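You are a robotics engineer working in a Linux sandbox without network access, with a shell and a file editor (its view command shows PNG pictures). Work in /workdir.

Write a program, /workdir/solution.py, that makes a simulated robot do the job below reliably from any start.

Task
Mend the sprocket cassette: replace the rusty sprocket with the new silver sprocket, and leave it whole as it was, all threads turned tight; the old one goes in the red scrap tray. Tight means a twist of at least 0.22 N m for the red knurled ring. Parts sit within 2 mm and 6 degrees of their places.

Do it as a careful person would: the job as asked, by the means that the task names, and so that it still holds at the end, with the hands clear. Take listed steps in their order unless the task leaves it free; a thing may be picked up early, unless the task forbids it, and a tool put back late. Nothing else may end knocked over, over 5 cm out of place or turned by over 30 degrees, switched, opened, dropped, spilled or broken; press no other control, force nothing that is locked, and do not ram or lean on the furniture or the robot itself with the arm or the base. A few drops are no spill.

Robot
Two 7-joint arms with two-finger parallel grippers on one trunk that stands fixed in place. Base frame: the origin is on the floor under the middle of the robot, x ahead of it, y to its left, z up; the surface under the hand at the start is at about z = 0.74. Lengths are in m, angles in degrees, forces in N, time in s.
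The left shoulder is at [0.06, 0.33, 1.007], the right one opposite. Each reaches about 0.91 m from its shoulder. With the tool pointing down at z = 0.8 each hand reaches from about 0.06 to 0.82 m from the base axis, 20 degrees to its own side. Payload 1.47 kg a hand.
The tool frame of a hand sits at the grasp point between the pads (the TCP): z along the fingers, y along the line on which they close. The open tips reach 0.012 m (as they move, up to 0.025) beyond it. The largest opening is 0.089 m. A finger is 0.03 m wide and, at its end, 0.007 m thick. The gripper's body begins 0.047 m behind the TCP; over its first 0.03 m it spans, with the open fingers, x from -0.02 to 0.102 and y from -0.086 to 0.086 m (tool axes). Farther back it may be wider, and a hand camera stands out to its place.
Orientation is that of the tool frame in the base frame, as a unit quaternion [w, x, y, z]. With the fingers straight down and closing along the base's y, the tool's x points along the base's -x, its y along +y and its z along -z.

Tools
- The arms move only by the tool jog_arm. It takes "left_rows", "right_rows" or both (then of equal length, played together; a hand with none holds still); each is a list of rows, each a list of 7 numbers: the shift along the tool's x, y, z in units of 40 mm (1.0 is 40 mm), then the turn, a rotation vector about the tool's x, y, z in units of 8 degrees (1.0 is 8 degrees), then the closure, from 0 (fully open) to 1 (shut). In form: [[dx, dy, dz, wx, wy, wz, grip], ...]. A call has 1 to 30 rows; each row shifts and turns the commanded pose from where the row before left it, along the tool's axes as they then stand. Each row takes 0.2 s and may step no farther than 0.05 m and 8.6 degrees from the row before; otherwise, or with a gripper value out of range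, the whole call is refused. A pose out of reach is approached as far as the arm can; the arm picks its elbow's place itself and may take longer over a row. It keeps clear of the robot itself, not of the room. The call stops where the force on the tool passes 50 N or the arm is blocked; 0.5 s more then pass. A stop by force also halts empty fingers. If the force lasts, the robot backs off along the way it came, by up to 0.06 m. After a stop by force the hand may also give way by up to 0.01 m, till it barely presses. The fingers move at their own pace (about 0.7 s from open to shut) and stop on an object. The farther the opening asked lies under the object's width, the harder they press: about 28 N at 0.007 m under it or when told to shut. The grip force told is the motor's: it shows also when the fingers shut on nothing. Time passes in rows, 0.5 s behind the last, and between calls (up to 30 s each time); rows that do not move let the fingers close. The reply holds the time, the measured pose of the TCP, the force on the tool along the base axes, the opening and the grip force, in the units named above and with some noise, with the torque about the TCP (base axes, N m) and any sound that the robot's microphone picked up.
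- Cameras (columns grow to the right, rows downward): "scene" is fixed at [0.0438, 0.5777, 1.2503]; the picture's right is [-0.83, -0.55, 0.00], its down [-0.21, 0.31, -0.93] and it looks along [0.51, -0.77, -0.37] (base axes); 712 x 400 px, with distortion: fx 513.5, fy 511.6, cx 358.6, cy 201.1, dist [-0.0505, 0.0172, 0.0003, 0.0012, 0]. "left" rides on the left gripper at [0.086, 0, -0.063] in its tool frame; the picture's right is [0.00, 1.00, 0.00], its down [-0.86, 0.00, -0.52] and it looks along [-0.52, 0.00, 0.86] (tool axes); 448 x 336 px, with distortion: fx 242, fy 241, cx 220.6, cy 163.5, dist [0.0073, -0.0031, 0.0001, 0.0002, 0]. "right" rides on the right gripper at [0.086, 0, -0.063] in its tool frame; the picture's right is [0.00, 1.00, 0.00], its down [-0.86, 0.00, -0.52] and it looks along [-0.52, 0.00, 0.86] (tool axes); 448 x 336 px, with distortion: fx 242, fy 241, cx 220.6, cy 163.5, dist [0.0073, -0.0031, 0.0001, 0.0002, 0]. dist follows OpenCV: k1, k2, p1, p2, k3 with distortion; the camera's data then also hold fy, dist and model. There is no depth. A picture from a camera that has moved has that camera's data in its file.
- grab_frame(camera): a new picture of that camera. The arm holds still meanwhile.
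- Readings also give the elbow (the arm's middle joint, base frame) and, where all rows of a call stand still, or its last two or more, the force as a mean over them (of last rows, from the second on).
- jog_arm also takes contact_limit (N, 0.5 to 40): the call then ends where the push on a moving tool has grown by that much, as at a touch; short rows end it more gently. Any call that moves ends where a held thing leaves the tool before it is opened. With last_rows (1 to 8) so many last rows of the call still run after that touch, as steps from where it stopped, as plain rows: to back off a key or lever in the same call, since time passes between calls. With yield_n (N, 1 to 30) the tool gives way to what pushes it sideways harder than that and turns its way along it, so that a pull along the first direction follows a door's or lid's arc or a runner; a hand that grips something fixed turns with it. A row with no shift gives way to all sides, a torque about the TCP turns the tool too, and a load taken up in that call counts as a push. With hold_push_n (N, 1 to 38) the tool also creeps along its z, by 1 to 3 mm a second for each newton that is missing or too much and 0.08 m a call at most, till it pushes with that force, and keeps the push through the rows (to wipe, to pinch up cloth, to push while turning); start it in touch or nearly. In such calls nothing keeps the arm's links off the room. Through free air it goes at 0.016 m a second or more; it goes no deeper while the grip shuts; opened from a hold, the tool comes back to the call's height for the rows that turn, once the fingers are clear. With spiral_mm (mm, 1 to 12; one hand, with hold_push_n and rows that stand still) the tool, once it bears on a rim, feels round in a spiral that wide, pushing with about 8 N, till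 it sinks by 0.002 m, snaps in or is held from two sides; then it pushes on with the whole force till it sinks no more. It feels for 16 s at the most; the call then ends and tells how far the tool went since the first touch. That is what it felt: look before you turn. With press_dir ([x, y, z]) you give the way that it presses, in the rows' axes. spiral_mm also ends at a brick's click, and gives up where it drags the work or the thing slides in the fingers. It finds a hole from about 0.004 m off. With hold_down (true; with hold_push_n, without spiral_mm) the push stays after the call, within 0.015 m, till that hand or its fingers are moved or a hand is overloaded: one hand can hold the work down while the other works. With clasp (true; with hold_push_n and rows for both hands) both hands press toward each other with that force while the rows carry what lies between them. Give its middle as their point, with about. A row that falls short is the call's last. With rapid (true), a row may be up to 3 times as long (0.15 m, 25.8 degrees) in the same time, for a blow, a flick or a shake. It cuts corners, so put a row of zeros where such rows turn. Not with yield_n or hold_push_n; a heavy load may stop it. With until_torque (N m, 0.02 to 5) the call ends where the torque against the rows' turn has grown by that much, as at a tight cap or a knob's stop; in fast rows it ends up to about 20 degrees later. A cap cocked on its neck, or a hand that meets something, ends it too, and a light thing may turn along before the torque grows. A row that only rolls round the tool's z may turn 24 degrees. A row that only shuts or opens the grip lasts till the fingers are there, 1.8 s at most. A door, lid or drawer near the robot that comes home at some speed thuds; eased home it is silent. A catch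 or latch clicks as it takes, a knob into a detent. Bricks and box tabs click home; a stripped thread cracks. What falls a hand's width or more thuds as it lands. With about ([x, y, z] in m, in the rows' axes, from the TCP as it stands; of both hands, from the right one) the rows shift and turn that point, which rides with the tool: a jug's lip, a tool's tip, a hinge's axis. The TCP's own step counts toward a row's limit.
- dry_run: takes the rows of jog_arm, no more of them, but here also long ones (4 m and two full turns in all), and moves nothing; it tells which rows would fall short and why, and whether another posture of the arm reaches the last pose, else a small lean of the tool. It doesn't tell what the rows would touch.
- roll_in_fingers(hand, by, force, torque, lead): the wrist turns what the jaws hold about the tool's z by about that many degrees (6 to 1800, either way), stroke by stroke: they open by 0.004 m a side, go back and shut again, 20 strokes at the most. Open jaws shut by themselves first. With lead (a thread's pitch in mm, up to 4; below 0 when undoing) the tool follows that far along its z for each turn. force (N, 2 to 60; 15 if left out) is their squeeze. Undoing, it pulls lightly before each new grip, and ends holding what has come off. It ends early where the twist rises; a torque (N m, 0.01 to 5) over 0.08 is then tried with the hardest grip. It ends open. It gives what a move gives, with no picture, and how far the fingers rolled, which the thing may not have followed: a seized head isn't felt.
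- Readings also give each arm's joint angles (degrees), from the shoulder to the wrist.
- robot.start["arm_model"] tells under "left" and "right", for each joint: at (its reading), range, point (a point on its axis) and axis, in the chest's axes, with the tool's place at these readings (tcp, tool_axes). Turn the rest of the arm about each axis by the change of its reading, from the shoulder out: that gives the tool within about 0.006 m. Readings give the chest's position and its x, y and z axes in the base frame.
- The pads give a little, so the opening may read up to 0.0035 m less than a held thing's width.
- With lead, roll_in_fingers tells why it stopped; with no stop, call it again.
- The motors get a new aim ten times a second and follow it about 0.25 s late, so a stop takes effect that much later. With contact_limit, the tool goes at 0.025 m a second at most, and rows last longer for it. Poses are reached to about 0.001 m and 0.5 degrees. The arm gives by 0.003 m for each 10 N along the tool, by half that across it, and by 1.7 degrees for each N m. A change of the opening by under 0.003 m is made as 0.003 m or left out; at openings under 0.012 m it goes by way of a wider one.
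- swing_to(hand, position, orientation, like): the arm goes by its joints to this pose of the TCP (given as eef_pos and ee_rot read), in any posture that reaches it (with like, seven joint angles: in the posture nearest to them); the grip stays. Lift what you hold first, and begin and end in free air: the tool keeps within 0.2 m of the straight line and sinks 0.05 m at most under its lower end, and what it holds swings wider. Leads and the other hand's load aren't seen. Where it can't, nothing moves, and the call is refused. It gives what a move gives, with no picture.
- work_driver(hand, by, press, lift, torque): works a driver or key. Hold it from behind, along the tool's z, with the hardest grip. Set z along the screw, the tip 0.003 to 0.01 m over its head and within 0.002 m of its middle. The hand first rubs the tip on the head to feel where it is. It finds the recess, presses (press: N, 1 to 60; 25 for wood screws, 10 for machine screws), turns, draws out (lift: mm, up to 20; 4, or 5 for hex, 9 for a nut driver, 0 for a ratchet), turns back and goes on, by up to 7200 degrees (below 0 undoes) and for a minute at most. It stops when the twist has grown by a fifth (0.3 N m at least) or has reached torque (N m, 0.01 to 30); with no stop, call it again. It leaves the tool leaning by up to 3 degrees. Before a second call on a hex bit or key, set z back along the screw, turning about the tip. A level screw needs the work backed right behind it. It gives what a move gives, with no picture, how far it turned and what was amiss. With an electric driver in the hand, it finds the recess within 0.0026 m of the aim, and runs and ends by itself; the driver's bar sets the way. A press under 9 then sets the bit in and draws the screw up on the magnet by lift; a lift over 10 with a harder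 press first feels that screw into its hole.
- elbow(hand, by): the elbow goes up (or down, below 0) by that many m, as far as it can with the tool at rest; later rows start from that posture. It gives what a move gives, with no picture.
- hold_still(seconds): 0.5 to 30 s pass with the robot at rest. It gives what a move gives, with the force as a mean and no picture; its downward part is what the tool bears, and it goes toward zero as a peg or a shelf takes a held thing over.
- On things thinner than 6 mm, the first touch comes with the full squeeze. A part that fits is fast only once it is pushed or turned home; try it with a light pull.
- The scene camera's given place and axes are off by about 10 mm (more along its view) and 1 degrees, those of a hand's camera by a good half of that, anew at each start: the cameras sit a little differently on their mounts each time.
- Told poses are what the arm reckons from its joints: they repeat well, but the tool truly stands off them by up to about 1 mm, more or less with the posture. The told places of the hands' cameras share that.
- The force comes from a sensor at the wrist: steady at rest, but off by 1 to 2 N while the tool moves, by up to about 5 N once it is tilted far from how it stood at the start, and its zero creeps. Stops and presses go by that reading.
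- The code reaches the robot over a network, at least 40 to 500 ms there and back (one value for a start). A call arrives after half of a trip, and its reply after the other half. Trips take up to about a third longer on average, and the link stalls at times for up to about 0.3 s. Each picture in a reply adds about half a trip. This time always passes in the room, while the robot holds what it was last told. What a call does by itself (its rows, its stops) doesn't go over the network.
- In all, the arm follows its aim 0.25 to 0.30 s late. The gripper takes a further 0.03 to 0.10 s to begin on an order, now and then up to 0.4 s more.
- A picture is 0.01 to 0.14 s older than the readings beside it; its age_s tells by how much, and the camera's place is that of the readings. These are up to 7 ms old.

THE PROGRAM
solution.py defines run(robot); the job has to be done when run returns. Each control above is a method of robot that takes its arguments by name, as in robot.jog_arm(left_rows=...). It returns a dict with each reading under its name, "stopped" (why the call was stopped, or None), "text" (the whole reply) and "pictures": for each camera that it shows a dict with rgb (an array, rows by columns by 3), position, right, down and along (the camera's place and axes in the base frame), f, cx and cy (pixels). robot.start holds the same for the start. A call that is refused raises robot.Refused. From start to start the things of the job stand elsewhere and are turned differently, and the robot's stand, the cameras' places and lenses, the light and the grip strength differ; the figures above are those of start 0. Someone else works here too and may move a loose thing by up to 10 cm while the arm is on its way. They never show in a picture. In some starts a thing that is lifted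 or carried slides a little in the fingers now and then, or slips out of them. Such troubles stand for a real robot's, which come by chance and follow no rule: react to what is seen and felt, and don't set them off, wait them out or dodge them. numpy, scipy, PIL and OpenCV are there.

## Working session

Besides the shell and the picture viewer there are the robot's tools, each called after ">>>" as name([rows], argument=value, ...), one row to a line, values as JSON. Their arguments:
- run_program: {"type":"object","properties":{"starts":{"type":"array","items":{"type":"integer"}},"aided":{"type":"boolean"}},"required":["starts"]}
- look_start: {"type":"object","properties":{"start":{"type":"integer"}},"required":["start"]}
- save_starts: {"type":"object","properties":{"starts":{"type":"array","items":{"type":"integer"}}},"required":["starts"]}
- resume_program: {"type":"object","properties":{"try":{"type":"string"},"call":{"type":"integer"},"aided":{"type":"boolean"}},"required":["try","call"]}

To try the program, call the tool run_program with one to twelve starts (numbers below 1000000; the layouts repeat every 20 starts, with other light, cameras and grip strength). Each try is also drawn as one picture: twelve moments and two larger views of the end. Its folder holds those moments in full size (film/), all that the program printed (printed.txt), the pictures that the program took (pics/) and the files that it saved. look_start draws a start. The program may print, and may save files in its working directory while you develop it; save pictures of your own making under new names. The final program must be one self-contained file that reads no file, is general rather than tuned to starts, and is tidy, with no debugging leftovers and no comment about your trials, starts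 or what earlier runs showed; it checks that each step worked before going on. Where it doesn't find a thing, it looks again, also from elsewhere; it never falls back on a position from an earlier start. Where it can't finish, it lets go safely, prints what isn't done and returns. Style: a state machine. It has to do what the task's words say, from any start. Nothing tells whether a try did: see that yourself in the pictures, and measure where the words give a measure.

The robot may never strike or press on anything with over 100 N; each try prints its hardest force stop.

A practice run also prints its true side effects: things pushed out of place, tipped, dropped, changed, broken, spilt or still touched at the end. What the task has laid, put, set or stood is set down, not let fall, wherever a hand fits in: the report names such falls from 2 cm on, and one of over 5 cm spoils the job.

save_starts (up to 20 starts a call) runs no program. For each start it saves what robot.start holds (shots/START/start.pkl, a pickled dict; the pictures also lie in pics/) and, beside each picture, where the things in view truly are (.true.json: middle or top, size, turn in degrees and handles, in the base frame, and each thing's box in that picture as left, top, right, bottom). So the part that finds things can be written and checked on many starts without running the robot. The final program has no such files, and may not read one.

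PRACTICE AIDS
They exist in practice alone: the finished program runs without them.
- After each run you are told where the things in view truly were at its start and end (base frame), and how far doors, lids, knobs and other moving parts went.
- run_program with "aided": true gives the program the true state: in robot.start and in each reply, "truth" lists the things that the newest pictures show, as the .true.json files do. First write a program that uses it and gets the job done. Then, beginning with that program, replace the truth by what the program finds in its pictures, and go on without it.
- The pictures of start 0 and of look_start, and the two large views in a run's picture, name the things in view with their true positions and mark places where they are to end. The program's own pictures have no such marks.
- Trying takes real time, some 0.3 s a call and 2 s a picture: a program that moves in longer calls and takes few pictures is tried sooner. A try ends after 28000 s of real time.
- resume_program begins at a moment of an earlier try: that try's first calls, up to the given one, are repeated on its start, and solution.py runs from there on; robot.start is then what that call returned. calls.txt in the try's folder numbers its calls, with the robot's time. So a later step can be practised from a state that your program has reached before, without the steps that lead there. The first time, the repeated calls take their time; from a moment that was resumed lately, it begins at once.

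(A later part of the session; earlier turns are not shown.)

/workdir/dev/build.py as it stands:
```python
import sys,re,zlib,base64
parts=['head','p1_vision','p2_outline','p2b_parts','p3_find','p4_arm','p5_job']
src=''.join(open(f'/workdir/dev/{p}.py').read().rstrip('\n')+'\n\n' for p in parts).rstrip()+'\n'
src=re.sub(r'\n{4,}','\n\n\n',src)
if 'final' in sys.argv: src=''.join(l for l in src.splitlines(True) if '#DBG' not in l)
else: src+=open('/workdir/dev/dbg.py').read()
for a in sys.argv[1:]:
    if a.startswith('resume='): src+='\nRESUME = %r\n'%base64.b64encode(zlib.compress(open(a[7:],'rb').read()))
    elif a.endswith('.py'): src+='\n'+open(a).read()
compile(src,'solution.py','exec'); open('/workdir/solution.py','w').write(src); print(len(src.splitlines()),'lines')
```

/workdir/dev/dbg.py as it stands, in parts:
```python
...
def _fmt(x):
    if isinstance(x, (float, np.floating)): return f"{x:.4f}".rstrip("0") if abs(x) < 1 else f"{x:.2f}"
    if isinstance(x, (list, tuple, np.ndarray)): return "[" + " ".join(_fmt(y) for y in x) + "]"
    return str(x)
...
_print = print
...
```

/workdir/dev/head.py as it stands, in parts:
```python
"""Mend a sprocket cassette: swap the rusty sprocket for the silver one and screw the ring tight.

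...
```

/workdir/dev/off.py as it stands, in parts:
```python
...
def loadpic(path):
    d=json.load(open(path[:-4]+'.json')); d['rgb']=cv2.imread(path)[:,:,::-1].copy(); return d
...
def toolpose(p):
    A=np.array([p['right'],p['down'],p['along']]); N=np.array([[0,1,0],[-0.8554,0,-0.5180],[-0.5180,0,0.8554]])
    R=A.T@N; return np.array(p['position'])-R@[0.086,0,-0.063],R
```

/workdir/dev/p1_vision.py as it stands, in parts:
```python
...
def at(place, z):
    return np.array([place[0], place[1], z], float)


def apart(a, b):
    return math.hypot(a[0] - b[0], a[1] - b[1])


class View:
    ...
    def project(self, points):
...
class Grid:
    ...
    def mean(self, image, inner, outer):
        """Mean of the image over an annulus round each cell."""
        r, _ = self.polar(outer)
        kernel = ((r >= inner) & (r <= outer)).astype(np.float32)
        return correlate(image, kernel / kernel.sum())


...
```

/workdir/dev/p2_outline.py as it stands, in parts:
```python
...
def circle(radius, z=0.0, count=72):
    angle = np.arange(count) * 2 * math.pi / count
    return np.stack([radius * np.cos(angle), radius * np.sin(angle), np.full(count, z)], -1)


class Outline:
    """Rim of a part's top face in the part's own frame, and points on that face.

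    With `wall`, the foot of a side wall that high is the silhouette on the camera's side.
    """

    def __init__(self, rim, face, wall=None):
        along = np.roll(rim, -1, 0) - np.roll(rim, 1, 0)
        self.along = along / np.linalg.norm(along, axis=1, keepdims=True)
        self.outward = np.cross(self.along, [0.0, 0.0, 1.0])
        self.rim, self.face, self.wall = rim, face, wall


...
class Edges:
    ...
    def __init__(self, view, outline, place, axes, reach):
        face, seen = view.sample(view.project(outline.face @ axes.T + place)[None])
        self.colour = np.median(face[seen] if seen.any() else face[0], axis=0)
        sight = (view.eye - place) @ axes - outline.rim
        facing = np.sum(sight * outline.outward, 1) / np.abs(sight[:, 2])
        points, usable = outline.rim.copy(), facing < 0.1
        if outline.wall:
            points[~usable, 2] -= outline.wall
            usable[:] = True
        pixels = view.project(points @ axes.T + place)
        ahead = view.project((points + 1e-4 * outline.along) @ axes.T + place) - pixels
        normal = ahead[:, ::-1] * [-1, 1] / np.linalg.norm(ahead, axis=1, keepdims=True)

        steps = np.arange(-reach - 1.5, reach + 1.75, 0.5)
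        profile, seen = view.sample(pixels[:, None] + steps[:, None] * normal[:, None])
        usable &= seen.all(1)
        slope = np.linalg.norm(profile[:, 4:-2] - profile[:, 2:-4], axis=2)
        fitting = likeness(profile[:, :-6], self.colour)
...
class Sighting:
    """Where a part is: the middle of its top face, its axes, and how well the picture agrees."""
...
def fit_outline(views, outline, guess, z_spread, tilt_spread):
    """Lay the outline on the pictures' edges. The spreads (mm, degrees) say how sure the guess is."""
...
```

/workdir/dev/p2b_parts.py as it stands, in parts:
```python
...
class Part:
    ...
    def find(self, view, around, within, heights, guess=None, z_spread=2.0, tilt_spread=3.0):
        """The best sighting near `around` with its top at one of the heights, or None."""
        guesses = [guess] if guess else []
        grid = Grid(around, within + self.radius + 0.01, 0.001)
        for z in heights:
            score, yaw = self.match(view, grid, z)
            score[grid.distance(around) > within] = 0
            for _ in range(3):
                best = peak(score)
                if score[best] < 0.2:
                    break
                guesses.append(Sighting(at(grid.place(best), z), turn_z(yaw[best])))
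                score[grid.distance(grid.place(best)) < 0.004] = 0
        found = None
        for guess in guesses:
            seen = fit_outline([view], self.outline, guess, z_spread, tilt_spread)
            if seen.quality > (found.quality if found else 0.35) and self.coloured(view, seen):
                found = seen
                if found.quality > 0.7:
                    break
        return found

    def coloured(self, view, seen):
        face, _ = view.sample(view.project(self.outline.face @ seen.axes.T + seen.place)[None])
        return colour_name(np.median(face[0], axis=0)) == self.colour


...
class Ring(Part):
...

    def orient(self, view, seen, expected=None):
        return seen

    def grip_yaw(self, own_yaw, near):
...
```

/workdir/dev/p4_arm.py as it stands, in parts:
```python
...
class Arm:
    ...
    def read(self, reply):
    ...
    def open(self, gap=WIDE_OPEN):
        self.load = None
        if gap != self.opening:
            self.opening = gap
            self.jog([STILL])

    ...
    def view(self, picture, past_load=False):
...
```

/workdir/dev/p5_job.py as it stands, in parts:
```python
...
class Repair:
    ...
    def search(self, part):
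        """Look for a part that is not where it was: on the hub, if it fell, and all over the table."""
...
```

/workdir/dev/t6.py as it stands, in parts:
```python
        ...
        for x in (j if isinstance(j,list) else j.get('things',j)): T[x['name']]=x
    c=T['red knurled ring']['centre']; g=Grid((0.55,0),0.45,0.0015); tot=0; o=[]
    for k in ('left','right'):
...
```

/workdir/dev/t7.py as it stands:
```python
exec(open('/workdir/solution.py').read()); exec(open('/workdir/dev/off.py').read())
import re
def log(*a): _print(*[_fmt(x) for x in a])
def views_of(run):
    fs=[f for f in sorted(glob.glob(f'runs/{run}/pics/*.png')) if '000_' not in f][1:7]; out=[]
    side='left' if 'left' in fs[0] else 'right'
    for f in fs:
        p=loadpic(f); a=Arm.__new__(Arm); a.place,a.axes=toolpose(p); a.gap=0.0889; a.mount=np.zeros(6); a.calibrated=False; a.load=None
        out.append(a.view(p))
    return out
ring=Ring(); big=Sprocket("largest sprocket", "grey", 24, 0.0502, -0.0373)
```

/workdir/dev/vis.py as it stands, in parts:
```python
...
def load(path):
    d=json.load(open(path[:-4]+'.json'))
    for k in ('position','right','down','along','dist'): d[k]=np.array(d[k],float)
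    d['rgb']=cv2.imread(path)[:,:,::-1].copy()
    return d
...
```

```bash
cd /workdir && cat > dev/t8.py <<'EOF'
exec(open('/workdir/dev/t7.py').read())
def log(*a):
    if not str(a[0]).startswith('   '): _print(*[_fmt(x) for x in a])
def records(run):
    """(file, view, truth dict, state, part) for each hand picture of a run"""
    txt=open(f'runs/{run}/log.txt').read().split('\n'); truth={}; out=[]; state=('','');gap=0.0889
    sts=sorted(glob.glob(f'runs/{run}/state_*.pkl'),key=lambda f:int(f.split('_')[-1][:-4])); last=pickle.load(open(sts[-1],'rb'))
    files=[f for f in sorted(glob.glob(f'runs/{run}/pics/*.png')) if '000_' not in f and 'scene' not in f]
    for l in txt:
        if ' STATE ' in l: state=l.split(' STATE ')[1].rsplit('#',1)[0].strip()
        m=re.search(r' gap ([\d.]+)',l)
        if m: gap=float(m.group(1))/1000
        if ' PIC ' in l:
            for m in re.finditer(r'([a-z ]+) \[([-\d., ]+)\] y([-\d.]+) t([-\d.]+)',l):
                truth[m.group(1).strip()]=(np.array(eval(m.group(2))),float(m.group(3)),float(m.group(4)))
            if not files: break
            f=files.pop(0); side='left' if 'left' in f else 'right'
            p=loadpic(f); a=Arm.__new__(Arm); a.place,a.axes=toolpose(p); a.gap=gap; a.mount=last[side]['mount']; a.calibrated=last[side]['calibrated']; a.load=None
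            out.append((f,a,a.view(p),dict(truth),state))
    return out
EOF
cat > /tmp/t3.py <<'EOF'
exec(open('dev/t8.py').read())
old=Ring(); new=Ring(); new.outline=Outline(circle(0.0199,count=120),circle(0.016),wall=1e-9)
rows=[]
for s in (0,1,2,3,5,6,7,8,9,16):
    for f,a,v,tr,st in records(f'014_start{s}'):
        if 'red knurled ring' not in tr or not a.calibrated: continue
        if not ('ring' in st or 'cassette' in st): continue
        c,yaw,tilt=tr['red knurled ring']; top=c+[0,0,0.0064]
        if tilt>5: continue
        px=v.project(top)
        if not(20<px[0]<430 and 20<px[1]<316): continue
        line=[f[5:],st[:16],np.linalg.norm(top-v.eye)]
        for r in (old,new):
          for dz in (0,-0.006):
            sn=r.find(v,top+[.002,.002,0],0.015,[top[2]+dz],z_spread=2 if dz==0 else 8)
            line.append('None' if sn is None else f"| {np.round(v.axes@(sn.place-top)*1000,1)} t{sn.tilt:.0f} q{sn.quality:.2f}")
        log(*line)
EOF
python3 /tmp/t3.py | awk 'NR%1==0' | cut -c1-220 > /tmp/o.txt; wc -l /tmp/o.txt; grep -v measure_cass /tmp/o.txt; grep measure_cass /tmp/o.txt | awk 'NR%4==0'
```

```text
135 /tmp/o.txt
014_start0/pics/004_right.png find_cassette 0.2531 | [0.5 3.2 2.9] t11 q0.80 | [0.5 3.1 4.1] t11 q0.78 | [ 0.4  1.  -0.1] t0 q0.85 | [ 0.4  1.  -0.4] t0 q0.85
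014_start0/pics/106_right.png unscrew red ring 0.1161 | [-0.1  0.1 -0.5] t2 q0.88 | [-0.1  0.6  1.1] t2 q0.90 | [-0.1  0.8  0.7] t0 q0.74 | [-0.1  1.   1.3] t0 q0.74
014_start0/pics/110_right.png lay_down red rin 0.1163 | [0.2 0.8 0.6] t1 q0.99 | [0.1 0.8 0.5] t1 q1.00 | [0.1 0.9 0.1] t1 q0.93 | [0.2 1.1 1. ] t1 q0.93
014_start0/pics/116_right.png lay_down red rin 0.1604 | [-0.4  1.2  1.2] t1 q0.95 | [-0.5  3.6  7.1] t8 q0.88 | [-0.3  1.3  0.9] t0 q0.98 | [-0.4  1.3  1.4] t0 q0.99
014_start0/pics/280_right.png fetch red ring 0.1607 | [-0.3  3.5  4.4] t8 q0.91 | [-0.3  3.5  6.5] t8 q0.92 | [-0.3  1.2  0.8] t0 q1.00 | [-0.3  1.2  1.3] t0 q1.00
014_start0/pics/291_right.png fetch red ring 0.1175 | [-0.2  0.9  1.3] t1 q0.99 | [-0.2  0.9  1.4] t1 q1.00 | [-0.2  0.9  0.9] t1 q0.96 | [-0.2  1.2  1.9] t0 q0.94
014_start0/pics/294_right.png fit red ring 0.1177 | [0.2 0.2 0.3] t1 q0.91 | [0.2 0.4 1.4] t2 q0.91 | [0.1 0.6 0.7] t1 q0.71 | [0.  1.  2.2] t1 q0.71
014_start1/pics/004_left.png find_cassette 0.2564 | [0.  2.2 2.2] t11 q0.82 | [0.2 2.1 5.2] t10 q0.87 | [-0.3 -0.1 -0.7] t1 q0.92 | [-0.3 -0.1 -0.7] t1 q0.90
014_start1/pics/107_left.png unscrew red ring 0.1174 | [-0.7 -0.4 -0.3] t1 q0.88 | [-0.7  0.1  1.4] t1 q0.91 | [-0.6  0.   0.1] t1 q0.93 | [-0.5  0.4  1.3] t0 q0.89
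014_start1/pics/110_left.png lay_down red rin 0.1182 | [-0.7 -1.2 -1.1] t1 q0.99 | [-0.7 -0.7  0.9] t1 q0.97 | [-0.6 -0.9 -0.3] t1 q0.97 | [-0.7 -0.5  0.8] t1 q0.98
014_start1/pics/116_left.png lay_down red rin 0.1611 | [-0.5 -0.6  0.4] t1 q0.86 | [-0.5 -0.5  0.9] t1 q0.85 | [-0.5 -0.3 -0.2] t0 q0.98 | [-0.5 -0.3  1.2] t0 q0.99
014_start1/pics/281_left.png fetch red ring 0.1619 | [-0.7 -0.7  0.1] t1 q0.97 | [-0.7 -0.7  0.4] t1 q0.96 | [-0.6 -0.5 -0.2] t0 q0.97 | [-0.6 -0.5  0.4] t0 q0.97
014_start1/pics/292_left.png fetch red ring 0.1208 | [-0.2 -1.  -0.3] t0 q0.99 | [-0.2 -0.9 -0.2] t1 q0.99 | [-0.2 -0.8 -0.2] t0 q0.91 | [-0.2 -0.7  0.1] t0 q0.92
014_start1/pics/296_left.png note_loss red ri 0.2639 | [0.6 0.4 0.4] t1 q1.00 | [ 1.1 -0.5  2.4] t0 q1.00 | [0.6 0.5 0.3] t1 q1.00 | [ 1.2 -0.8  2.9] t1 q1.00
014_start1/pics/299_left.png fetch red ring 0.2739 | [2.4 0.1 1.1] t8 q0.94 | [ 3.9 -2.4  5.6] t8 q0.96 | [0.7 0.4 0.3] t1 q1.00 | [ 1.5 -0.9  2.7] t1 q1.00
014_start1/pics/301_left.png fetch red ring 0.3459 | [0.7 1.7 1.2] t9 q0.97 | [ 1.  -0.8 10. ] t9 q0.97 | [0.4 0.4 0.3] t1 q1.00 | [ 0.6 -0.8  4.6] t1 q1.00
014_start1/pics/303_left.png fetch red ring 0.16 | [-0.2 -0.5  0.4] t0 q0.99 | [-0.2 -0.5  0.6] t1 q1.00 | [-0.2 -0.4 -0.1] t1 q0.93 | [-0.2 -0.4  0. ] t1 q0.91
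014_start1/pics/313_left.png fetch red ring 0.12 | [-0.2 -1.2 -0.7] t1 q1.00 | [-0.2 -0.8  0.8] t1 q1.00 | [-0.3 -0.9 -0.4] t1 q0.85 | [-0.2 -0.5  1.2] t1 q0.81
014_start2/pics/004_left.png find_cassette 0.2607 | [-0.2  3.2  2.6] t10 q0.82 | [-0.3  3.1  5.1] t10 q0.80 | [-0.3  0.9 -1.3] t1 q0.88 | [-0.3  0.9 -1.4] t1 q0.88
014_start2/pics/104_left.png unscrew red ring 0.1174 | [-0.5  0.1  0.1] t2 q0.93 | [-0.5  0.3  1.3] t2 q0.95 | [-0.6  0.5  0.7] t0 q0.81 | [-0.8  0.7  1.6] t1 q0.79
014_start2/pics/109_left.png lay_down red rin 0.1181 | [-0.4  0.2  0.5] t2 q0.99 | [-0.4  0.2  0.6] t2 q0.96 | [-0.2  0.4  0.4] t2 q0.70 | [-0.4  0.7  1.6] t1 q0.68
014_start2/pics/115_left.png lay_down red rin 0.1622 | [-0.5 -0.  -0.4] t1 q0.99 | [-0.5 -0.  -0.4] t1 q1.00 | [-0.5  0.  -0.4] t0 q0.89 | [-0.4  0.  -0.4] t0 q0.89
014_start3/pics/004_right.png find_cassette 0.2457 | [0.5 2.5 2.5] t10 q0.74 | [0.6 2.4 5.4] t9 q0.77 | [ 0.2  0.4 -1.9] t1 q0.84 | [ 0.2  0.4 -2.5] t1 q0.86
014_start3/pics/108_right.png unscrew red ring 0.1102 | [-0.1  0.4  0.2] t1 q0.92 | [-0.1  0.5  0.4] t1 q0.93 | [-0.   0.8  0.4] t0 q0.71 | [-0.   0.8  0.7] t0 q0.75
014_start3/pics/111_right.png lay_down red rin 0.1101 | [0.3 0.5 0.3] t1 q0.96 | [0.3 0.5 0.1] t1 q0.99 | [0.4 0.9 0.7] t0 q0.90 | [0.4 1.  1. ] t0 q0.90
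014_start3/pics/117_right.png lay_down red rin 0.154 | [0.5 0.2 0.9] t1 q0.92 | [0.5 0.2 0.9] t2 q0.93 | [0.6 0.4 0.5] t0 q0.97 | [0.6 0.4 0.6] t0 q0.95
014_start3/pics/288_right.png fetch red ring 0.1538 | [0.6 0.2 0.5] t0 q0.91 | [0.7 2.7 5.4] t8 q0.89 | [0.7 0.3 0.3] t0 q0.98 | [0.7 0.3 0.6] t0 q0.99
014_start3/pics/298_right.png fetch red ring 0.1125 | [0.  0.6 0.5] t1 q1.00 | [0.  0.7 0.7] t1 q1.00 | [0.1 0.9 0.9] t0 q0.88 | [0.1 0.9 0.7] t0 q0.89
014_start3/pics/302_right.png fit red ring 0.1129 | [ 0.4  0.1 -0.4] t1 q0.95 | [0.4 0.4 0.6] t1 q0.93 | [0.4 0.7 0.8] t0 q0.71 | [0.4 0.7 0.8] t0 q0.74
014_start5/pics/004_right.png find_cassette 0.2483 | [-0.5  2.5  0.9] t12 q0.75 | [-0.5  2.4  1.1] t12 q0.76 | [-0.2 -0.  -2.5] t2 q0.83 | [-0.2 -0.  -2.7] t2 q0.82
014_start5/pics/106_right.png unscrew red ring 0.1123 | [-0.1 -0.6 -0.3] t2 q0.94 | [-0.1 -0.   1.6] t3 q0.93 | [-0.1 -0.2 -0.1] t1 q0.80 | [-0.2  0.5  2. ] t1 q0.79
014_start5/pics/109_right.png lay_down red rin 0.1123 | [-0.5 -0.2 -0.7] t1 q1.00 | [-0.5  0.1  0.4] t1 q0.99 | [-0.5  0.1  0. ] t0 q0.96 | [-0.5  0.1  0.1] t0 q0.95
014_start5/pics/115_right.png lay_down red rin 0.1555 | [-0.2 -0.4  0.3] t1 q0.96 | [-0.2 -0.4  0.3] t1 q0.96 | [-0.2 -0.3 -0. ] t0 q0.95 | [-0.2 -0.2  0.1] t0 q0.95
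014_start5/pics/300_right.png fetch red ring 0.1548 | [-0.2 -0.6 -0.1] t0 q0.97 | [-0.2 -0.6 -0. ] t1 q0.98 | [-0.2 -0.5 -0.3] t0 q0.97 | [-0.2 -0.5 -0.1] t0 q1.00
014_start5/pics/311_right.png fetch red ring 0.1146 | [ 0.  -0.5 -0.1] t1 q1.00 | [ 0.  -0.4  0.3] t1 q1.00 | [ 0.1 -0.3 -0.2] t0 q0.96 | [ 0.1 -0.2  0.1] t0 q0.99
014_start5/pics/314_right.png fit red ring 0.1149 | [-0.2 -0.1  0.2] t2 q0.87 | [-0.3 -0.   9.8] t7 q0.59 | [-0.2  0.3  0.4] t1 q0.69 | [-0.2  0.4  0.7] t1 q0.71
014_start6/pics/004_right.png find_cassette 0.26 | [-0.8  2.3 -1.2] t13 q0.81 | [-0.9  2.4 -2.8] t14 q0.77 | [-0.8 -0.3 -3. ] t2 q0.86 | [-0.8 -0.3 -2.7] t2 q0.86
014_start6/pics/106_right.png unscrew red ring 0.1208 | [-0.9 -0.2 -0.9] t2 q0.83 | [-0.8  0.4  1.4] t2 q0.80 | [-0.9  0.4  0. ] t1 q0.64 | [-0.9  0.5  0.2] t1 q0.61
014_start6/pics/109_right.png lay_down red rin 0.1206 | [-0.5 -0.2 -0.2] t0 q0.97 | [-0.4  0.1  1.1] t1 q0.97 | [-0.5 -0.2 -0.4] t0 q0.82 | [-0.5  0.1  0.9] t0 q0.83
014_start6/pics/115_right.png lay_down red rin 0.165 | [-0.5 -0.2  1. ] t1 q0.98 | [-0.5 -0.2  1.2] t1 q0.99 | [-0.5 -0.   0.1] t0 q0.98 | [-0.4 -0.   1. ] t0 q0.97
014_start6/pics/310_right.png fetch red ring 0.1637 | [-0.4 -0.1  1. ] t1 q0.96 | [-0.1  2.4  6.8] t8 q0.90 | [-0.5 -0.1  0.1] t0 q0.98 | [-0.4 -0.   1.1] t0 q0.98
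014_start6/pics/321_right.png fetch red ring 0.122 | [0.  0.  0.3] t1 q1.00 | [0.  0.2 1.3] t1 q1.00 | [-0.1  0.1  0.2] t0 q0.81 | [-0.1  0.3  1.2] t0 q0.83
014_start6/pics/324_right.png fit red ring 0.1221 | [-0.3 -1.3 -0.8] t2 q0.86 | [-0.2 -0.5  2.1] t2 q0.88 | [-0.6 -3.9 -2.3] t10 q0.75 | [-0.3  0.3  3.9] t2 q0.59
014_start7/pics/004_right.png find_cassette 0.2478 | [-0.7  3.4  3. ] t11 q0.81 | [-0.7  3.4  3.6] t11 q0.81 | [-0.7  1.2  0.1] t0 q0.88 | [-0.7  1.2 -0. ] t0 q0.88
014_start7/pics/105_right.png unscrew red ring 0.1099 | [-0.1  0.7  0.1] t1 q0.92 | [-0.1  1.1  1.4] t1 q0.91 | [-0.1  1.3  0.9] t0 q0.88 | [-0.2  1.4  1.4] t0 q0.91
014_start7/pics/109_right.png lay_down red rin 0.1097 | [-1.   1.2  1.1] t1 q0.97 | [-1.   1.1  0.7] t1 q0.97 | [-0.9  1.3  1. ] t0 q0.83 | [-0.9  1.6  1.9] t0 q0.87
014_start7/pics/115_right.png lay_down red rin 0.1548 | [-0.4  1.8  1.2] t1 q0.97 | [-0.4  1.7  1.3] t1 q0.98 | [-0.3  1.8  1.1] t1 q0.96 | [-0.3  1.8  1.1] t1 q0.96
014_start7/pics/285_right.png fetch red ring 0.1551 | [-0.4  1.9  1.5] t1 q0.97 | [-0.4  1.8  1.5] t1 q0.96 | [-0.4  1.9  1.3] t0 q0.97 | [-0.4  2.   1.3] t0 q0.97
014_start7/pics/296_right.png fetch red ring 0.1122 | [-0.4  1.9  0.6] t0 q0.99 | [-0.4  1.8  0.5] t1 q0.71 | [-0.7  1.8 -0.3] t1 q0.78 | [-0.6  1.9 -0.1] t1 q0.77
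014_start7/pics/299_right.png fit red ring 0.1127 | [-0.8  1.1 -0.5] t2 q0.79 | [-1.   6.   6.7] t7 q0.72 | [-0.7  1.1 -1.3] t2 q0.68 | [-0.7  1.1 -1.3] t2 q0.71
014_start8/pics/004_left.png find_cassette 0.2504 | [-0.3  2.5  0.8] t10 q0.82 | [-0.2  2.5  1.9] t11 q0.77 | [-0.3  0.2 -1. ] t0 q0.82 | [-0.3  0.2 -1.1] t0 q0.79
014_start8/pics/105_left.png unscrew red ring 0.1185 | [-0.3 -1.  -2.4] t2 q0.85 | [-0.3 -0.8 -1.7] t3 q0.88 | [-0.3  0.2  0.1] t0 q0.78 | [-0.4  1.2  3.2] t1 q0.77
014_start8/pics/108_left.png lay_down red rin 0.1189 | [0.5 0.3 0.2] t0 q0.92 | [0.5 0.5 0.9] t1 q0.92 | [ 0.6  0.1 -0.6] t0 q0.90 | [0.6 0.3 0.2] t0 q0.90
014_start8/pics/114_left.png lay_down red rin 0.1616 | [0.1 0.1 0.6] t1 q0.88 | [0.1 0.2 1.4] t0 q0.87 | [0.1 0.1 0.1] t1 q0.99 | [0.1 0.2 1.2] t0 q0.99
014_start8/pics/287_left.png fetch red ring 0.1618 | [0.4 0.3 1.7] t0 q0.95 | [0.4 0.3 2.2] t1 q0.97 | [0.3 0.2 0.1] t0 q0.92 | [0.4 0.3 1.4] t0 q0.94
014_start8/pics/295_left.png fetch red ring 0.1911 | [-0.4  0.7  1.6] t0 q0.99 | [-0.6  0.9  2.8] t0 q0.99 | [-0.2  0.3  0.3] t0 q0.91 | [-0.5  0.8  2.2] t0 q0.93
014_start8/pics/299_left.png fetch red ring 0.3856 | [ 0.4 -0.1 -0. ] t3 q1.00 | [ 0.  -0.2  6.6] t4 q1.00 | [ 0.5 -1.7 -1. ] t13 q1.00 | [ 0.3 -1.8  2.8] t13 q1.00
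014_start8/pics/302_left.png fetch red ring 0.1613 | [-0.2  0.5  1.5] t1 q0.98 | [-0.2  0.5  1.9] t1 q0.99 | [-0.3  0.4  0.4] t0 q0.91 | [-0.2  0.4  1.1] t1 q0.93
014_start8/pics/311_left.png fetch red ring 0.1604 | [-0.5  0.5  1.6] t0 q1.00 | [-0.5  0.4  2. ] t1 q0.98 | [-0.5  0.4  0.4] t0 q0.85 | [-0.5  0.5  1.6] t0 q0.90
014_start8/pics/322_left.png fetch red ring 0.1203 | [0.2 0.5 1.7] t1 q0.99 | [0.2 0.7 2.1] t1 q0.99 | [-0.  -3.1 -2.2] t8 q0.96 | [0.4 1.  3. ] t1 q0.61
014_start8/pics/325_left.png fit red ring 0.1209 | [-0.6  0.3  0.3] t1 q0.74 | [-0.7  0.2 -0.2] t1 q0.71 | [-1.  -3.7 -5.1] t7 q0.66 | [-0.3  0.6  0.6] t0 q0.60
014_start9/pics/008_left.png find_cassette 0.2472 | [0.1 2.  2.2] t12 q0.82 | [0.1 2.1 1.3] t12 q0.80 | [-0.1 -0.4 -1.4] t1 q0.88 | [-0.1 -0.3 -1.4] t1 q0.89
014_start9/pics/108_left.png unscrew red ring 0.1082 | [-1.1 -0.9 -0.6] t1 q0.74 | [-1.   5.3 10. ] t6 q0.76 | [-0.7 -0.5 -0.1] t0 q0.83 | [-0.7 -0.   1.4] t0 q0.85
014_start9/pics/112_left.png lay_down red rin 0.108 | [-0.3 -1.1 -1.6] t1 q0.96 | [-0.4 -0.4  0.8] t1 q0.89 | [-0.4 -0.7 -0.4] t1 q0.76 | [-0.4 -0.5  0.2] t1 q0.78
014_start9/pics/118_left.png lay_down red rin 0.1523 | [-0.5 -0.2  1.2] t1 q0.95 | [-0.4  2.2  7.5] t7 q0.88 | [-0.5 -0.   0. ] t0 q0.93 | [-0.4 -0.   2.2] t0 q0.95
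014_start9/pics/293_left.png fetch red ring 0.1523 | [-0.3 -0.   1.2] t1 q0.86 | [-0.3  2.2  5.7] t8 q0.88 | [-0.3 -0.   0. ] t1 q0.97 | [-0.3 -0.   1. ] t1 q0.99
014_start9/pics/303_left.png fetch red ring 0.1111 | [-0.1 -0.1  1.5] t2 q0.98 | [-0.1 -0.   1.6] t1 q0.99 | [ 0.1 -0.4 -0.2] t1 q0.79 | [0.1 0.5 2.7] t1 q0.79
014_start9/pics/306_left.png fit red ring 0.111 | [-0.3 -0.2 -1. ] t2 q0.89 | [-0.3  0.4  1.2] t2 q0.93 | [-0.5  0.5  0.4] t0 q0.74 | [-0.4  0.9  1.7] t1 q0.76
014_start16/pics/004_left.png find_cassette 0.2602 | [0.1 2.6 2.5] t11 q0.83 | [0.1 2.5 3.7] t11 q0.83 | [-0.4  0.4 -2.4] t1 q0.86 | [-0.4  0.4 -2.7] t1 q0.88
014_start16/pics/105_left.png unscrew red ring 0.1248 | [-0.6  0.5 -0.2] t1 q0.87 | [-1.1  6.2  9.1] t7 q0.86 | [-0.6  0.9  0.2] t1 q0.97 | [-0.6  1.   0.5] t0 q0.97
014_start16/pics/110_left.png lay_down red rin 0.1243 | [-0.5  0.1  0.1] t1 q0.99 | [-0.5  0.4  1.3] t1 q1.00 | [-0.4  0.2  0.2] t1 q0.83 | [-0.5  0.4  0.7] t1 q0.87
014_start16/pics/116_left.png lay_down red rin 0.1687 | [-0.6  0.5  1. ] t1 q0.97 | [-0.6  0.5  1.2] t1 q0.99 | [-0.6  0.6  0.5] t1 q0.95 | [-0.6  0.6  0.6] t0 q0.95
014_start16/pics/328_left.png fetch red ring 0.1679 | [-0.5  1.1  1.1] t2 q0.96 | [-0.5  1.2  1. ] t1 q0.95 | [-0.4  1.4  0.9] t0 q0.97 | [-0.4  1.3  1.1] t0 q0.97
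014_start16/pics/339_left.png fetch red ring 0.1261 | [-0.5  0.8  0.7] t0 q0.97 | [-0.5  1.   1.4] t0 q1.00 | [-0.5  0.9  0.6] t0 q0.92 | [-0.5  1.   1. ] t0 q0.92
014_start16/pics/342_left.png fit red ring 0.1267 | [-0.6  0.9  0.3] t1 q0.87 | [-0.7  1.2  1.4] t2 q0.90 | [-0.7  1.5  1.1] t0 q0.73 | [-0.7  1.7  1.9] t0 q0.70
014_start0/pics/015_right.png measure_cassette 0.1397 | [-0.7  3.7  5.4] t9 q0.80 | [-0.8  3.8  6.4] t8 q0.80 | [-0.6  0.  -0.6] t1 q0.94 | [-0.6 -0.  -0.9] t1 q0.93
014_start1/pics/008_left.png measure_cassette 0.1365 | [-0.2 -0.5 -0.2] t1 q0.73 | [-0.2 -0.5 -0.1] t0 q0.72 | [-0.2 -0.5 -0.1] t1 q0.81 | [-0.2 -0.5 -0.3] t1 q0.81
014_start1/pics/022_left.png measure_cassette 0.1793 | [1.5 3.4 4.6] t9 q0.81 | [2.5 4.1 8.8] t9 q0.85 | [-0.6 -0.2 -0.1] t1 q0.94 | [-0.6 -0.2 -0.1] t1 q0.95
014_start2/pics/015_left.png measure_cassette 0.139 | [-0.5  3.6  4.2] t9 q0.84 | [-0.5  3.6  4. ] t9 q0.84 | [ 0.1  0.5 -0.5] t0 q0.97 | [ 0.1  0.5 -0.5] t0 q0.98
014_start3/pics/008_right.png measure_cassette 0.1282 | [0.3 3.8 5.1] t8 q0.75 | [0.3 3.8 5.4] t8 q0.77 | [ 0.2  0.5 -0.3] t0 q0.88 | [ 0.2  0.5 -0.4] t1 q0.89
014_start3/pics/022_right.png measure_cassette 0.1606 | [-2.6  3.6  4.7] t9 q0.83 | [-3.   3.7  6.1] t9 q0.83 | [-0.1  0.8 -0.1] t1 q0.91 | [-0.2  0.8 -0.1] t1 q0.90
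014_start5/pics/015_right.png measure_cassette 0.1314 | [-0.3  4.5  4.8] t8 q0.71 | [-0.3  4.6  5.3] t8 q0.71 | [ 0.2  0.8 -0.9] t0 q0.90 | [ 0.2  0.8 -1.1] t0 q0.90
014_start6/pics/008_right.png measure_cassette 0.1396 | [-0.2  3.3  5. ] t9 q0.72 | [-0.4  3.4  6.4] t8 q0.75 | [-0.5  0.  -0.4] t1 q0.88 | [-0.4  0.  -0.4] t1 q0.89
014_start6/pics/021_right.png measure_cassette 0.1725 | [-0.2 -0.4  0.4] t0 q0.72 | [-2.7  2.7  6.3] t9 q0.79 | [-0.1 -0.4 -0.1] t1 q0.92 | [-0.1 -0.4 -0.2] t1 q0.94
014_start7/pics/015_right.png measure_cassette 0.1314 | [0.2 2.4 4.1] t8 q0.73 | [0.1 2.5 5. ] t7 q0.72 | [ 0.  -0.8 -1.6] t1 q0.93 | [ 0.  -0.8 -1.6] t1 q0.94
014_start8/pics/008_left.png measure_cassette 0.1329 | [-0.1  0.3 -0.6] t2 q0.64 | [-0.2  0.3 -0.6] t2 q0.65 | [-0.2  0.  -1.4] t2 q0.71 | [-0.2  0.  -1.3] t2 q0.67
014_start8/pics/021_left.png measure_cassette 0.1766 | [2.  3.8 4.4] t9 q0.82 | [2.9 4.5 8.5] t9 q0.85 | [-0.   0.1 -0.3] t1 q0.91 | [ 0.   0.1 -0.3] t1 q0.93
014_start9/pics/019_left.png measure_cassette 0.1272 | [-0.2  3.3  3.9] t8 q0.73 | [-0.3  3.4  4.9] t8 q0.72 | [-0.3  0.3  0.3] t1 q0.94 | [-0.3  0.3  0.5] t0 q0.93
014_start16/pics/008_left.png measure_cassette 0.1411 | [-0.5  0.4 -0.4] t1 q0.79 | [-0.4  0.5 -0.4] t1 q0.80 | [-0.3  0.4 -0.5] t1 q0.84 | [-0.3  0.4 -0.5] t1 q0.82
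014_start16/pics/021_left.png measure_cassette 0.1789 | [1.2 3.9 4.5] t9 q0.80 | [2.2 4.5 9. ] t8 q0.84 | [-0.3  0.6 -0.3] t1 q0.92 | [-0.3  0.6 -0.1] t1 q0.91
```

```bash
cd /workdir && python3 - <<'EOF'
import re
p='dev/p2_outline.py'; s=open(p).read()
s=s.replace('''    With `wall`, the foot of a side wall that high is the silhouette on the camera's side.
    """

    def __init__(self, rim, face, wall=None):
        along = np.roll(rim, -1, 0) - np.roll(rim, 1, 0)
        self.along = along / np.linalg.norm(along, axis=1, keepdims=True)
        self.outward = np.cross(self.along, [0.0, 0.0, 1.0])
        self.rim, self.face, self.wall = rim, face, wall
''','''    With `wall`, the part has a side wall that high, whose top and foot both show on the camera's side.
    """

    def __init__(self, rim, face, wall=None):
        along = np.roll(rim, -1, 0) - np.roll(rim, 1, 0)
        along /= np.linalg.norm(along, axis=1, keepdims=True)
        if wall:
            rim, along = np.vstack([rim, rim - [0, 0, wall]]), np.vstack([along, along])
        self.rim, self.along, self.face, self.wall = rim, along, face, wall

    def showing(self, eye):
        """Which points of the rim show as an edge from there."""
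        sight = eye - self.rim
        facing = np.sum(sight * np.cross(self.along, [0.0, 0.0, 1.0]), 1) / np.abs(sight[:, 2])
        return (self.rim[:, 2] == 0) | (facing > 0.1) if self.wall else facing < 0.1
''')
s=s.replace('''        sight = (view.eye - place) @ axes - outline.rim
        facing = np.sum(sight * outline.outward, 1) / np.abs(sight[:, 2])
        points, usable = outline.rim.copy(), facing < 0.1
        if outline.wall:
            points[~usable, 2] -= outline.wall
            usable[:] = True
''','''        points, usable = outline.rim, outline.showing((view.eye - place) @ axes)
''')
open(p,'w').write(s)
p='dev/p2b_parts.py'; s=open(p).read()
s=s.replace('''            seen = fit_outline([view], self.outline, guess, z_spread, tilt_spread)
''','''            seen = fit_outline([view], self.outline, guess, z_spread, tilt_spread)
            seen.quality -= 0.06 * max(seen.tilt / tilt_spread - 1, 0)
''')
open(p,'w').write(s)
EOF
python3 dev/build.py; cat > /tmp/t3.py <<'EOF'
exec(open('dev/t8.py').read())
r=Ring(); n=0; E=[]
for s in (0,1,2,3,5,6,7,8,9,16):
    for f,a,v,tr,st in records(f'014_start{s}'):
        if 'red knurled ring' not in tr or not a.calibrated: continue
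        if not ('ring' in st or 'cassette' in st): continue
        c,yaw,tilt=tr['red knurled ring']; top=c+[0,0,0.0064]
        if tilt>5: continue
        px=v.project(top)
        if not(20<px[0]<430 and 20<px[1]<316): continue
        held=np.linalg.norm(top-a.place)<0.025
        for dz,off in ((0,[.002,.002,0]),(-0.006,[0,0,0]),(0.006,[0,0,0]),(0.001,[-.001,0.001,0])):
            g=Sighting(top+off+[0,0,dz],np.eye(3)) if held else None
            if held and abs(dz)>0.002: continue
            sn=r.find(v,top+off,0.015,[top[2]+dz],g,z_spread=2 if abs(dz)<0.002 else 8,tilt_spread=6 if held else 3); n+=1
            if sn is None: log(f[5:],st,dz,'None'); continue
            e=v.axes@(sn.place-top)*1000; E.append(np.r_[e,sn.tilt,sn.quality])
            if sn.tilt>3 or np.abs(e[:2]).max()>2.1 or sn.quality<0.55: log(f[5:],st,dz,np.linalg.norm(top-v.eye),e,sn.tilt,sn.quality)
E=np.array(E); log(n,E.mean(0),E.std(0),np.percentile(E[:,4],[0,5,25,50]))
EOF
python3 /tmp/t3.py
```

```text
1427 lines
014_start0/pics/291_right.png fetch red ring 0 0.1175 [-0.0746 -2.35 -2.23] 8.21 0.5744
014_start0/pics/294_right.png fit red ring 0 0.1177 [0.1534 0.1855 0.3023] 0.7412 0.5267
014_start0/pics/294_right.png fit red ring 0.001 0.1177 [0.2333 -2.99 -3.08] 8.02 0.4861
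014_start1/pics/292_left.png fetch red ring 0 0.1208 [-0.2787 -2.16 -4.97] 0.3446 0.6468
014_start1/pics/296_left.png note_loss red ring 0.006 0.2639 [-0.4996 2.66 -4.40] 0.818 1.00
014_start1/pics/313_left.png fetch red ring 0.001 0.12 [-0.2723 -4.54 -4.20] 7.11 0.5617
014_start2/pics/104_left.png unscrew red ring 0.001 0.1174 [-0.2759 0.0263 -0.1317] 1.14 0.478
014_start3/pics/111_right.png lay_down red ring 0.001 0.1101 [0.3439 -3.31 -4.42] 6.76 0.5532
014_start3/pics/298_right.png fetch red ring 0.001 0.1125 [-0.0547 -3.08 -3.90] 7.20 0.5455
014_start3/pics/302_right.png fit red ring 0.001 0.1129 [0.3317 -3.54 -4.82] 7.03 0.4897
014_start5/pics/106_right.png unscrew red ring 0 0.1123 [0.6418 -0.9707 -1.52] 2.81 0.4756
014_start5/pics/106_right.png unscrew red ring 0.001 0.1123 [-0.1755 -4.15 -3.87] 8.67 0.4825
014_start5/pics/314_right.png fit red ring 0 0.1149 [0.1733 -0.5354 -1.06] 1.53 0.4279
014_start5/pics/314_right.png fit red ring 0.001 0.1149 [-0.0727 -0.6156 -1.12] 2.16 0.4959
014_start6/pics/106_right.png unscrew red ring 0 None
014_start6/pics/106_right.png unscrew red ring 0.001 0.1208 [-2.90 -1.36 -4.55] 3.93 0.3908
014_start6/pics/324_right.png fit red ring 0 0.1221 [-0.6171 -3.87 -2.19] 9.21 0.4499
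014_start6/pics/324_right.png fit red ring 0.001 0.1221 [-0.5894 -4.28 -4.16] 7.82 0.4863
014_start7/pics/105_right.png unscrew red ring 0.001 0.1099 [0.722 0.3849 -0.3919] 2.48 0.5312
014_start8/pics/105_left.png unscrew red ring 0.001 0.1185 [-0.6555 -4.38 -5.52] 7.04 0.5031
014_start8/pics/299_left.png fetch red ring 0 0.3856 [0.4415 -1.76 -0.7848] 12.72 0.8055
014_start8/pics/299_left.png fetch red ring 0.006 0.3856 [0.4148 -1.67 -0.5365] 19.13 0.5995
014_start8/pics/299_left.png fetch red ring 0.001 0.3856 [0.4932 -1.71 -1.34] 15.07 0.635
014_start9/pics/108_left.png unscrew red ring 0 0.1082 [1.08 -1.77 -2.20] 4.63 0.4629
014_start9/pics/108_left.png unscrew red ring 0.001 0.1082 [-1.63 -2.77 -6.81] 3.29 0.5105
014_start9/pics/306_left.png fit red ring 0.001 0.111 [-0.5576 -3.45 -4.88] 6.39 0.5005
014_start16/pics/105_left.png unscrew red ring 0.001 0.1248 [-1.98 -0.9701 -3.57] 4.40 0.4992
014_start16/pics/328_left.png fetch red ring 0.006 0.1679 [-0.5279 3.76 6.80] 7.71 0.5487
014_start16/pics/342_left.png fit red ring 0.001 0.1267 [-0.6191 0.2505 -3.70] 2.09 0.4277
464 [-0.1266 0.1033 -0.9413 0.8871 0.7546] [0.4575 0.908 1.76 1.72 0.1228] [0.3908 0.5652 0.6933 0.7284]
```

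```bash
cd /workdir && python3 - <<'EOF'
p='dev/p2b_parts.py'; s=open(p).read()
s=s.replace('''        found = None
        for guess in guesses:
            seen =''','''        found = None
        for guess in (start for guess in guesses for start in self.starts(view, guess)):
            seen =''')
s=s.replace('''    def coloured(self, view, seen):''','''    def starts(self, view, guess):
        return [guess]

    def coloured(self, view, seen):''')
s=s.replace('''    def orient(self, view, seen, expected=None):
        return seen
''','''    def starts(self, view, guess):
        """The top of the wall is easily taken for its foot, so the fit is also begun nearer and farther."""
        toward = at(view.eye - guess.place, 0.0) / apart(view.eye, guess.place)
        return [Sighting(guess.place + shift * toward, guess.axes) for shift in (0, -0.0015, 0.0015, -0.003)]

    def orient(self, view, seen, expected=None):
        return seen
''')
open(p,'w').write(s)
EOF
python3 dev/build.py; time python3 /tmp/t3.py; python3 /tmp/t.py
```

```text
1435 lines
014_start1/pics/296_left.png note_loss red ring 0.006 0.2639 [-0.4996 2.66 -4.40] 0.818 1.00
014_start5/pics/106_right.png unscrew red ring 0 0.1123 [-0.0986 -3.77 -2.58] 9.58 0.4912
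014_start5/pics/106_right.png unscrew red ring 0.001 0.1123 [0.06 -2.33 -6.69] 0.7007 0.5351
014_start6/pics/324_right.png fit red ring 0 0.1221 [0.9307 -2.15 -0.7407] 6.43 0.4534
014_start6/pics/324_right.png fit red ring 0.001 0.1221 [-0.3221 -1.84 -4.73] 1.80 0.504
014_start8/pics/105_left.png unscrew red ring 0.001 0.1185 [-0.6555 -4.38 -5.52] 7.04 0.5031
014_start8/pics/299_left.png fetch red ring 0 0.3856 [0.4347 -1.76 -0.9204] 12.59 0.8082
014_start8/pics/299_left.png fetch red ring -0.006 0.3856 [0.3877 -1.78 0.7475] 12.82 0.7947
014_start8/pics/299_left.png fetch red ring 0.006 0.3856 [0.8206 -1.71 -6.73] 12.42 0.8033
014_start8/pics/299_left.png fetch red ring 0.001 0.3856 [0.5006 -1.74 -1.96] 12.72 0.8055
014_start9/pics/108_left.png unscrew red ring 0.001 0.1082 [-1.63 -2.77 -6.81] 3.29 0.5105
464 [-0.1185 0.1326 -1.00 0.73 0.7687] [0.4263 0.7721 1.85 1.31 0.11] [0.4534 0.6264 0.7033 0.7343]
014_start0 old [-0.1924 -0.3575 0.3348 0.9585 1.36 -1.16] [0.6266 0.3636] 0.1954 [-0.289 1.85 16.60]
0s 11
  rms [0.4335 0.3716 0.8624 0.4733 0.1701 0.0574] [0.8891 0.7722 1.64 1.05 0.4272 0.1045]
014_start0 new [-0.1569 -0.2428 0.2204 1.33 1.24 -1.17] [0.511 0.3079] 0.0143 [-0.2286 1.94 16.60] 3.60
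014_start1 old [0.3454 -0.2137 -0.2012 -1.33 0.2482 -3.54] [-0.4842 -0.3028] -0.2539 [1.13 -1.02 14.33]
0s 9
  rms [1.21 0.7127 2.11 0.5198 0.286 0.062] [3.27 2.04 6.27 1.07 0.7305 0.1502]
014_start1 new [0.1365 -0.1938 0.0015 -1.22 0.9564 -3.46] [-0.2904 -0.2077] -0.0509 [0.7776 -0.8382 14.34] 0.9678
014_start2 old [0.5391 -0.5378 -0.0591 3.19 3.25 -3.51] [0.0243 -0.2469] 0.0833 [-1.72 4.23 12.50]
0s 9
  rms [0.3952 0.6113 1.06 0.3492 0.3848 0.0487] [0.7321 1.51 2.42 0.6529 0.6721 0.1093]
014_start2 new [0.4963 -0.415 -0.0743 3.53 3.41 -3.23] [0.0095 -0.3104] 0.0563 [-1.95 4.32 12.72] 1.00
014_start3 old [-0.1787 -0.2796 0.2352 -1.04 -0.0085 5.75] [0.0339 0.2597] 0.1246 [-2.72 -0.3541 23.19]
0s 9
  rms [0.4084 0.2723 0.4084 0.1314 0.2064 0.0291] [0.8944 0.6203 0.8188 0.28 0.3769 0.0683]
014_start3 new [-0.1336 -0.2309 0.2102 -0.8985 -0.1684 5.66] [0.0866 0.2863] 0.0733 [-2.60 -0.3241 23.13] 1.37
014_start4 old [0.1597 -1.41 0.8687 -2.49 -1.37 10.12] [0.5138 0.8058] 0.6331 [-4.25 0.7903 27.10]
0s 7
  rms [0.7331 1.07 1.00 0.2258 0.1823 0.] [1.08 2.37 2.43 0.3032 0.2958 0.]
014_start4 new [0.0665 -1.19 0.5508 -1.88 -1.07 10.42] [0.3476 0.7529] 0.1755 [-4.55 0.7868 27.36] 16.79
014_start5 old [0.5999 -0.4712 0.2717 1.20 -2.72 4.95] [-0.3265 -0.1197] -0.0925 [-1.08 2.28 22.74]
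0s 7
  rms [0.4956 0.2558 0.5304 0.1139 0.1636 0.] [0.8164 0.5575 0.8202 0.2522 0.3367 0.]
014_start5 new [0.6691 -0.3418 0.2252 1.53 -2.92 4.74] [-0.2253 -0.1364] -0.2122 [-0.892 2.34 22.56] 2.22
014_start6 old [0.427 0.3181 -0.0491 -3.55 0.2018 -4.86] [-0.1224 -0.5658] 0.0629 [1.74 -4.21 13.10]
0s 11
  rms [0.6566 0.4172 1.15 0.4639 0.616 0.1291] [1.61 0.8131 2.74 0.9499 1.08 0.2371]
014_start6 new [0.4855 0.2661 -0.0782 -3.70 0.0643 -4.89] [-0.1174 -0.4978] 0.0322 [1.79 -4.27 13.05] 1.44
014_start7 old [-0.2134 0.447 0.1132 -0.0457 3.36 3.84] [1.25 -0.7712] -0.2792 [-4.56 -0.8723 19.87]
0s 10
  rms [0.3823 0.2393 0.8213 0.3236 0.3745 0.0989] [0.7035 0.505 1.72 0.7534 0.9163 0.219]
014_start7 new [-0.1709 0.4777 0.2686 0.0511 3.16 3.89] [1.27 -0.7994] -0.0657 [-4.48 -0.7511 19.95] 1.44
014_start8 old [-0.1508 -0.3524 0.1141 -3.17 -2.72 -2.78] [0.0488 -0.1133] 0.2156 [3.98 -2.41 17.26]
0s 7
  rms [0.3512 0.4515 1.02 0.5787 0.2925 0.] [0.5981 0.7158 1.79 1.40 0.5221 0.]
014_start8 new [0.121 -0.2239 0.074 -2.81 -3.59 -3.02] [-0.0661 -0.1263] 0.0639 [4.46 -2.32 17.09] 17.74
014_start9 old [-0.0869 0.2028 -0.4355 0.6994 2.98 5.36] [-0.4294 0.1081] -0.3282 [-5.20 0.0568 21.18]
0s 9
  rms [0.5048 0.4437 1.46 0.8634 0.5482 0.2122] [0.8345 0.8133 3.09 1.72 1.26 0.4919]
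014_start9 new [0.1413 0.2118 -0.318 0.7063 2.23 5.47] [-0.4344 -0.0098] -0.2206 [-4.94 0.1095 21.32] 15.40
the pictures of the red ring do not agree
0s 9
  rms [0.3846 0.6005 0.765 0.258 0.1364 0.0466] [0.6588 1.25 1.35 0.4862 0.2772 0.1142]
014_start10 new [-0.0545 0.5844 -0.0876 0.4468 -3.45 19.64] [0.1868 0.2646] 0.2131 [-7.14 -0.7626 36.66] 6.70
014_start16 old [-0.5247 -0.1834 0.4847 2.92 1.11 -9.85] [-0.0241 -0.324] -0.2326 [4.90 3.55 9.79]
0s 8
  rms [0.5426 0.4515 1.03 0.4325 0.4146 0.0752] [0.9041 0.9682 1.84 0.8677 0.9884 0.1503]
014_start16 new [-0.3228 -0.1625 0.5037 3.02 0.4285 -9.97] [-0.0198 -0.2642] -0.1961 [5.26 3.62 9.74] 6.63
real	1m52.217s
user	1m52.065s
sys	0m0.203s
```

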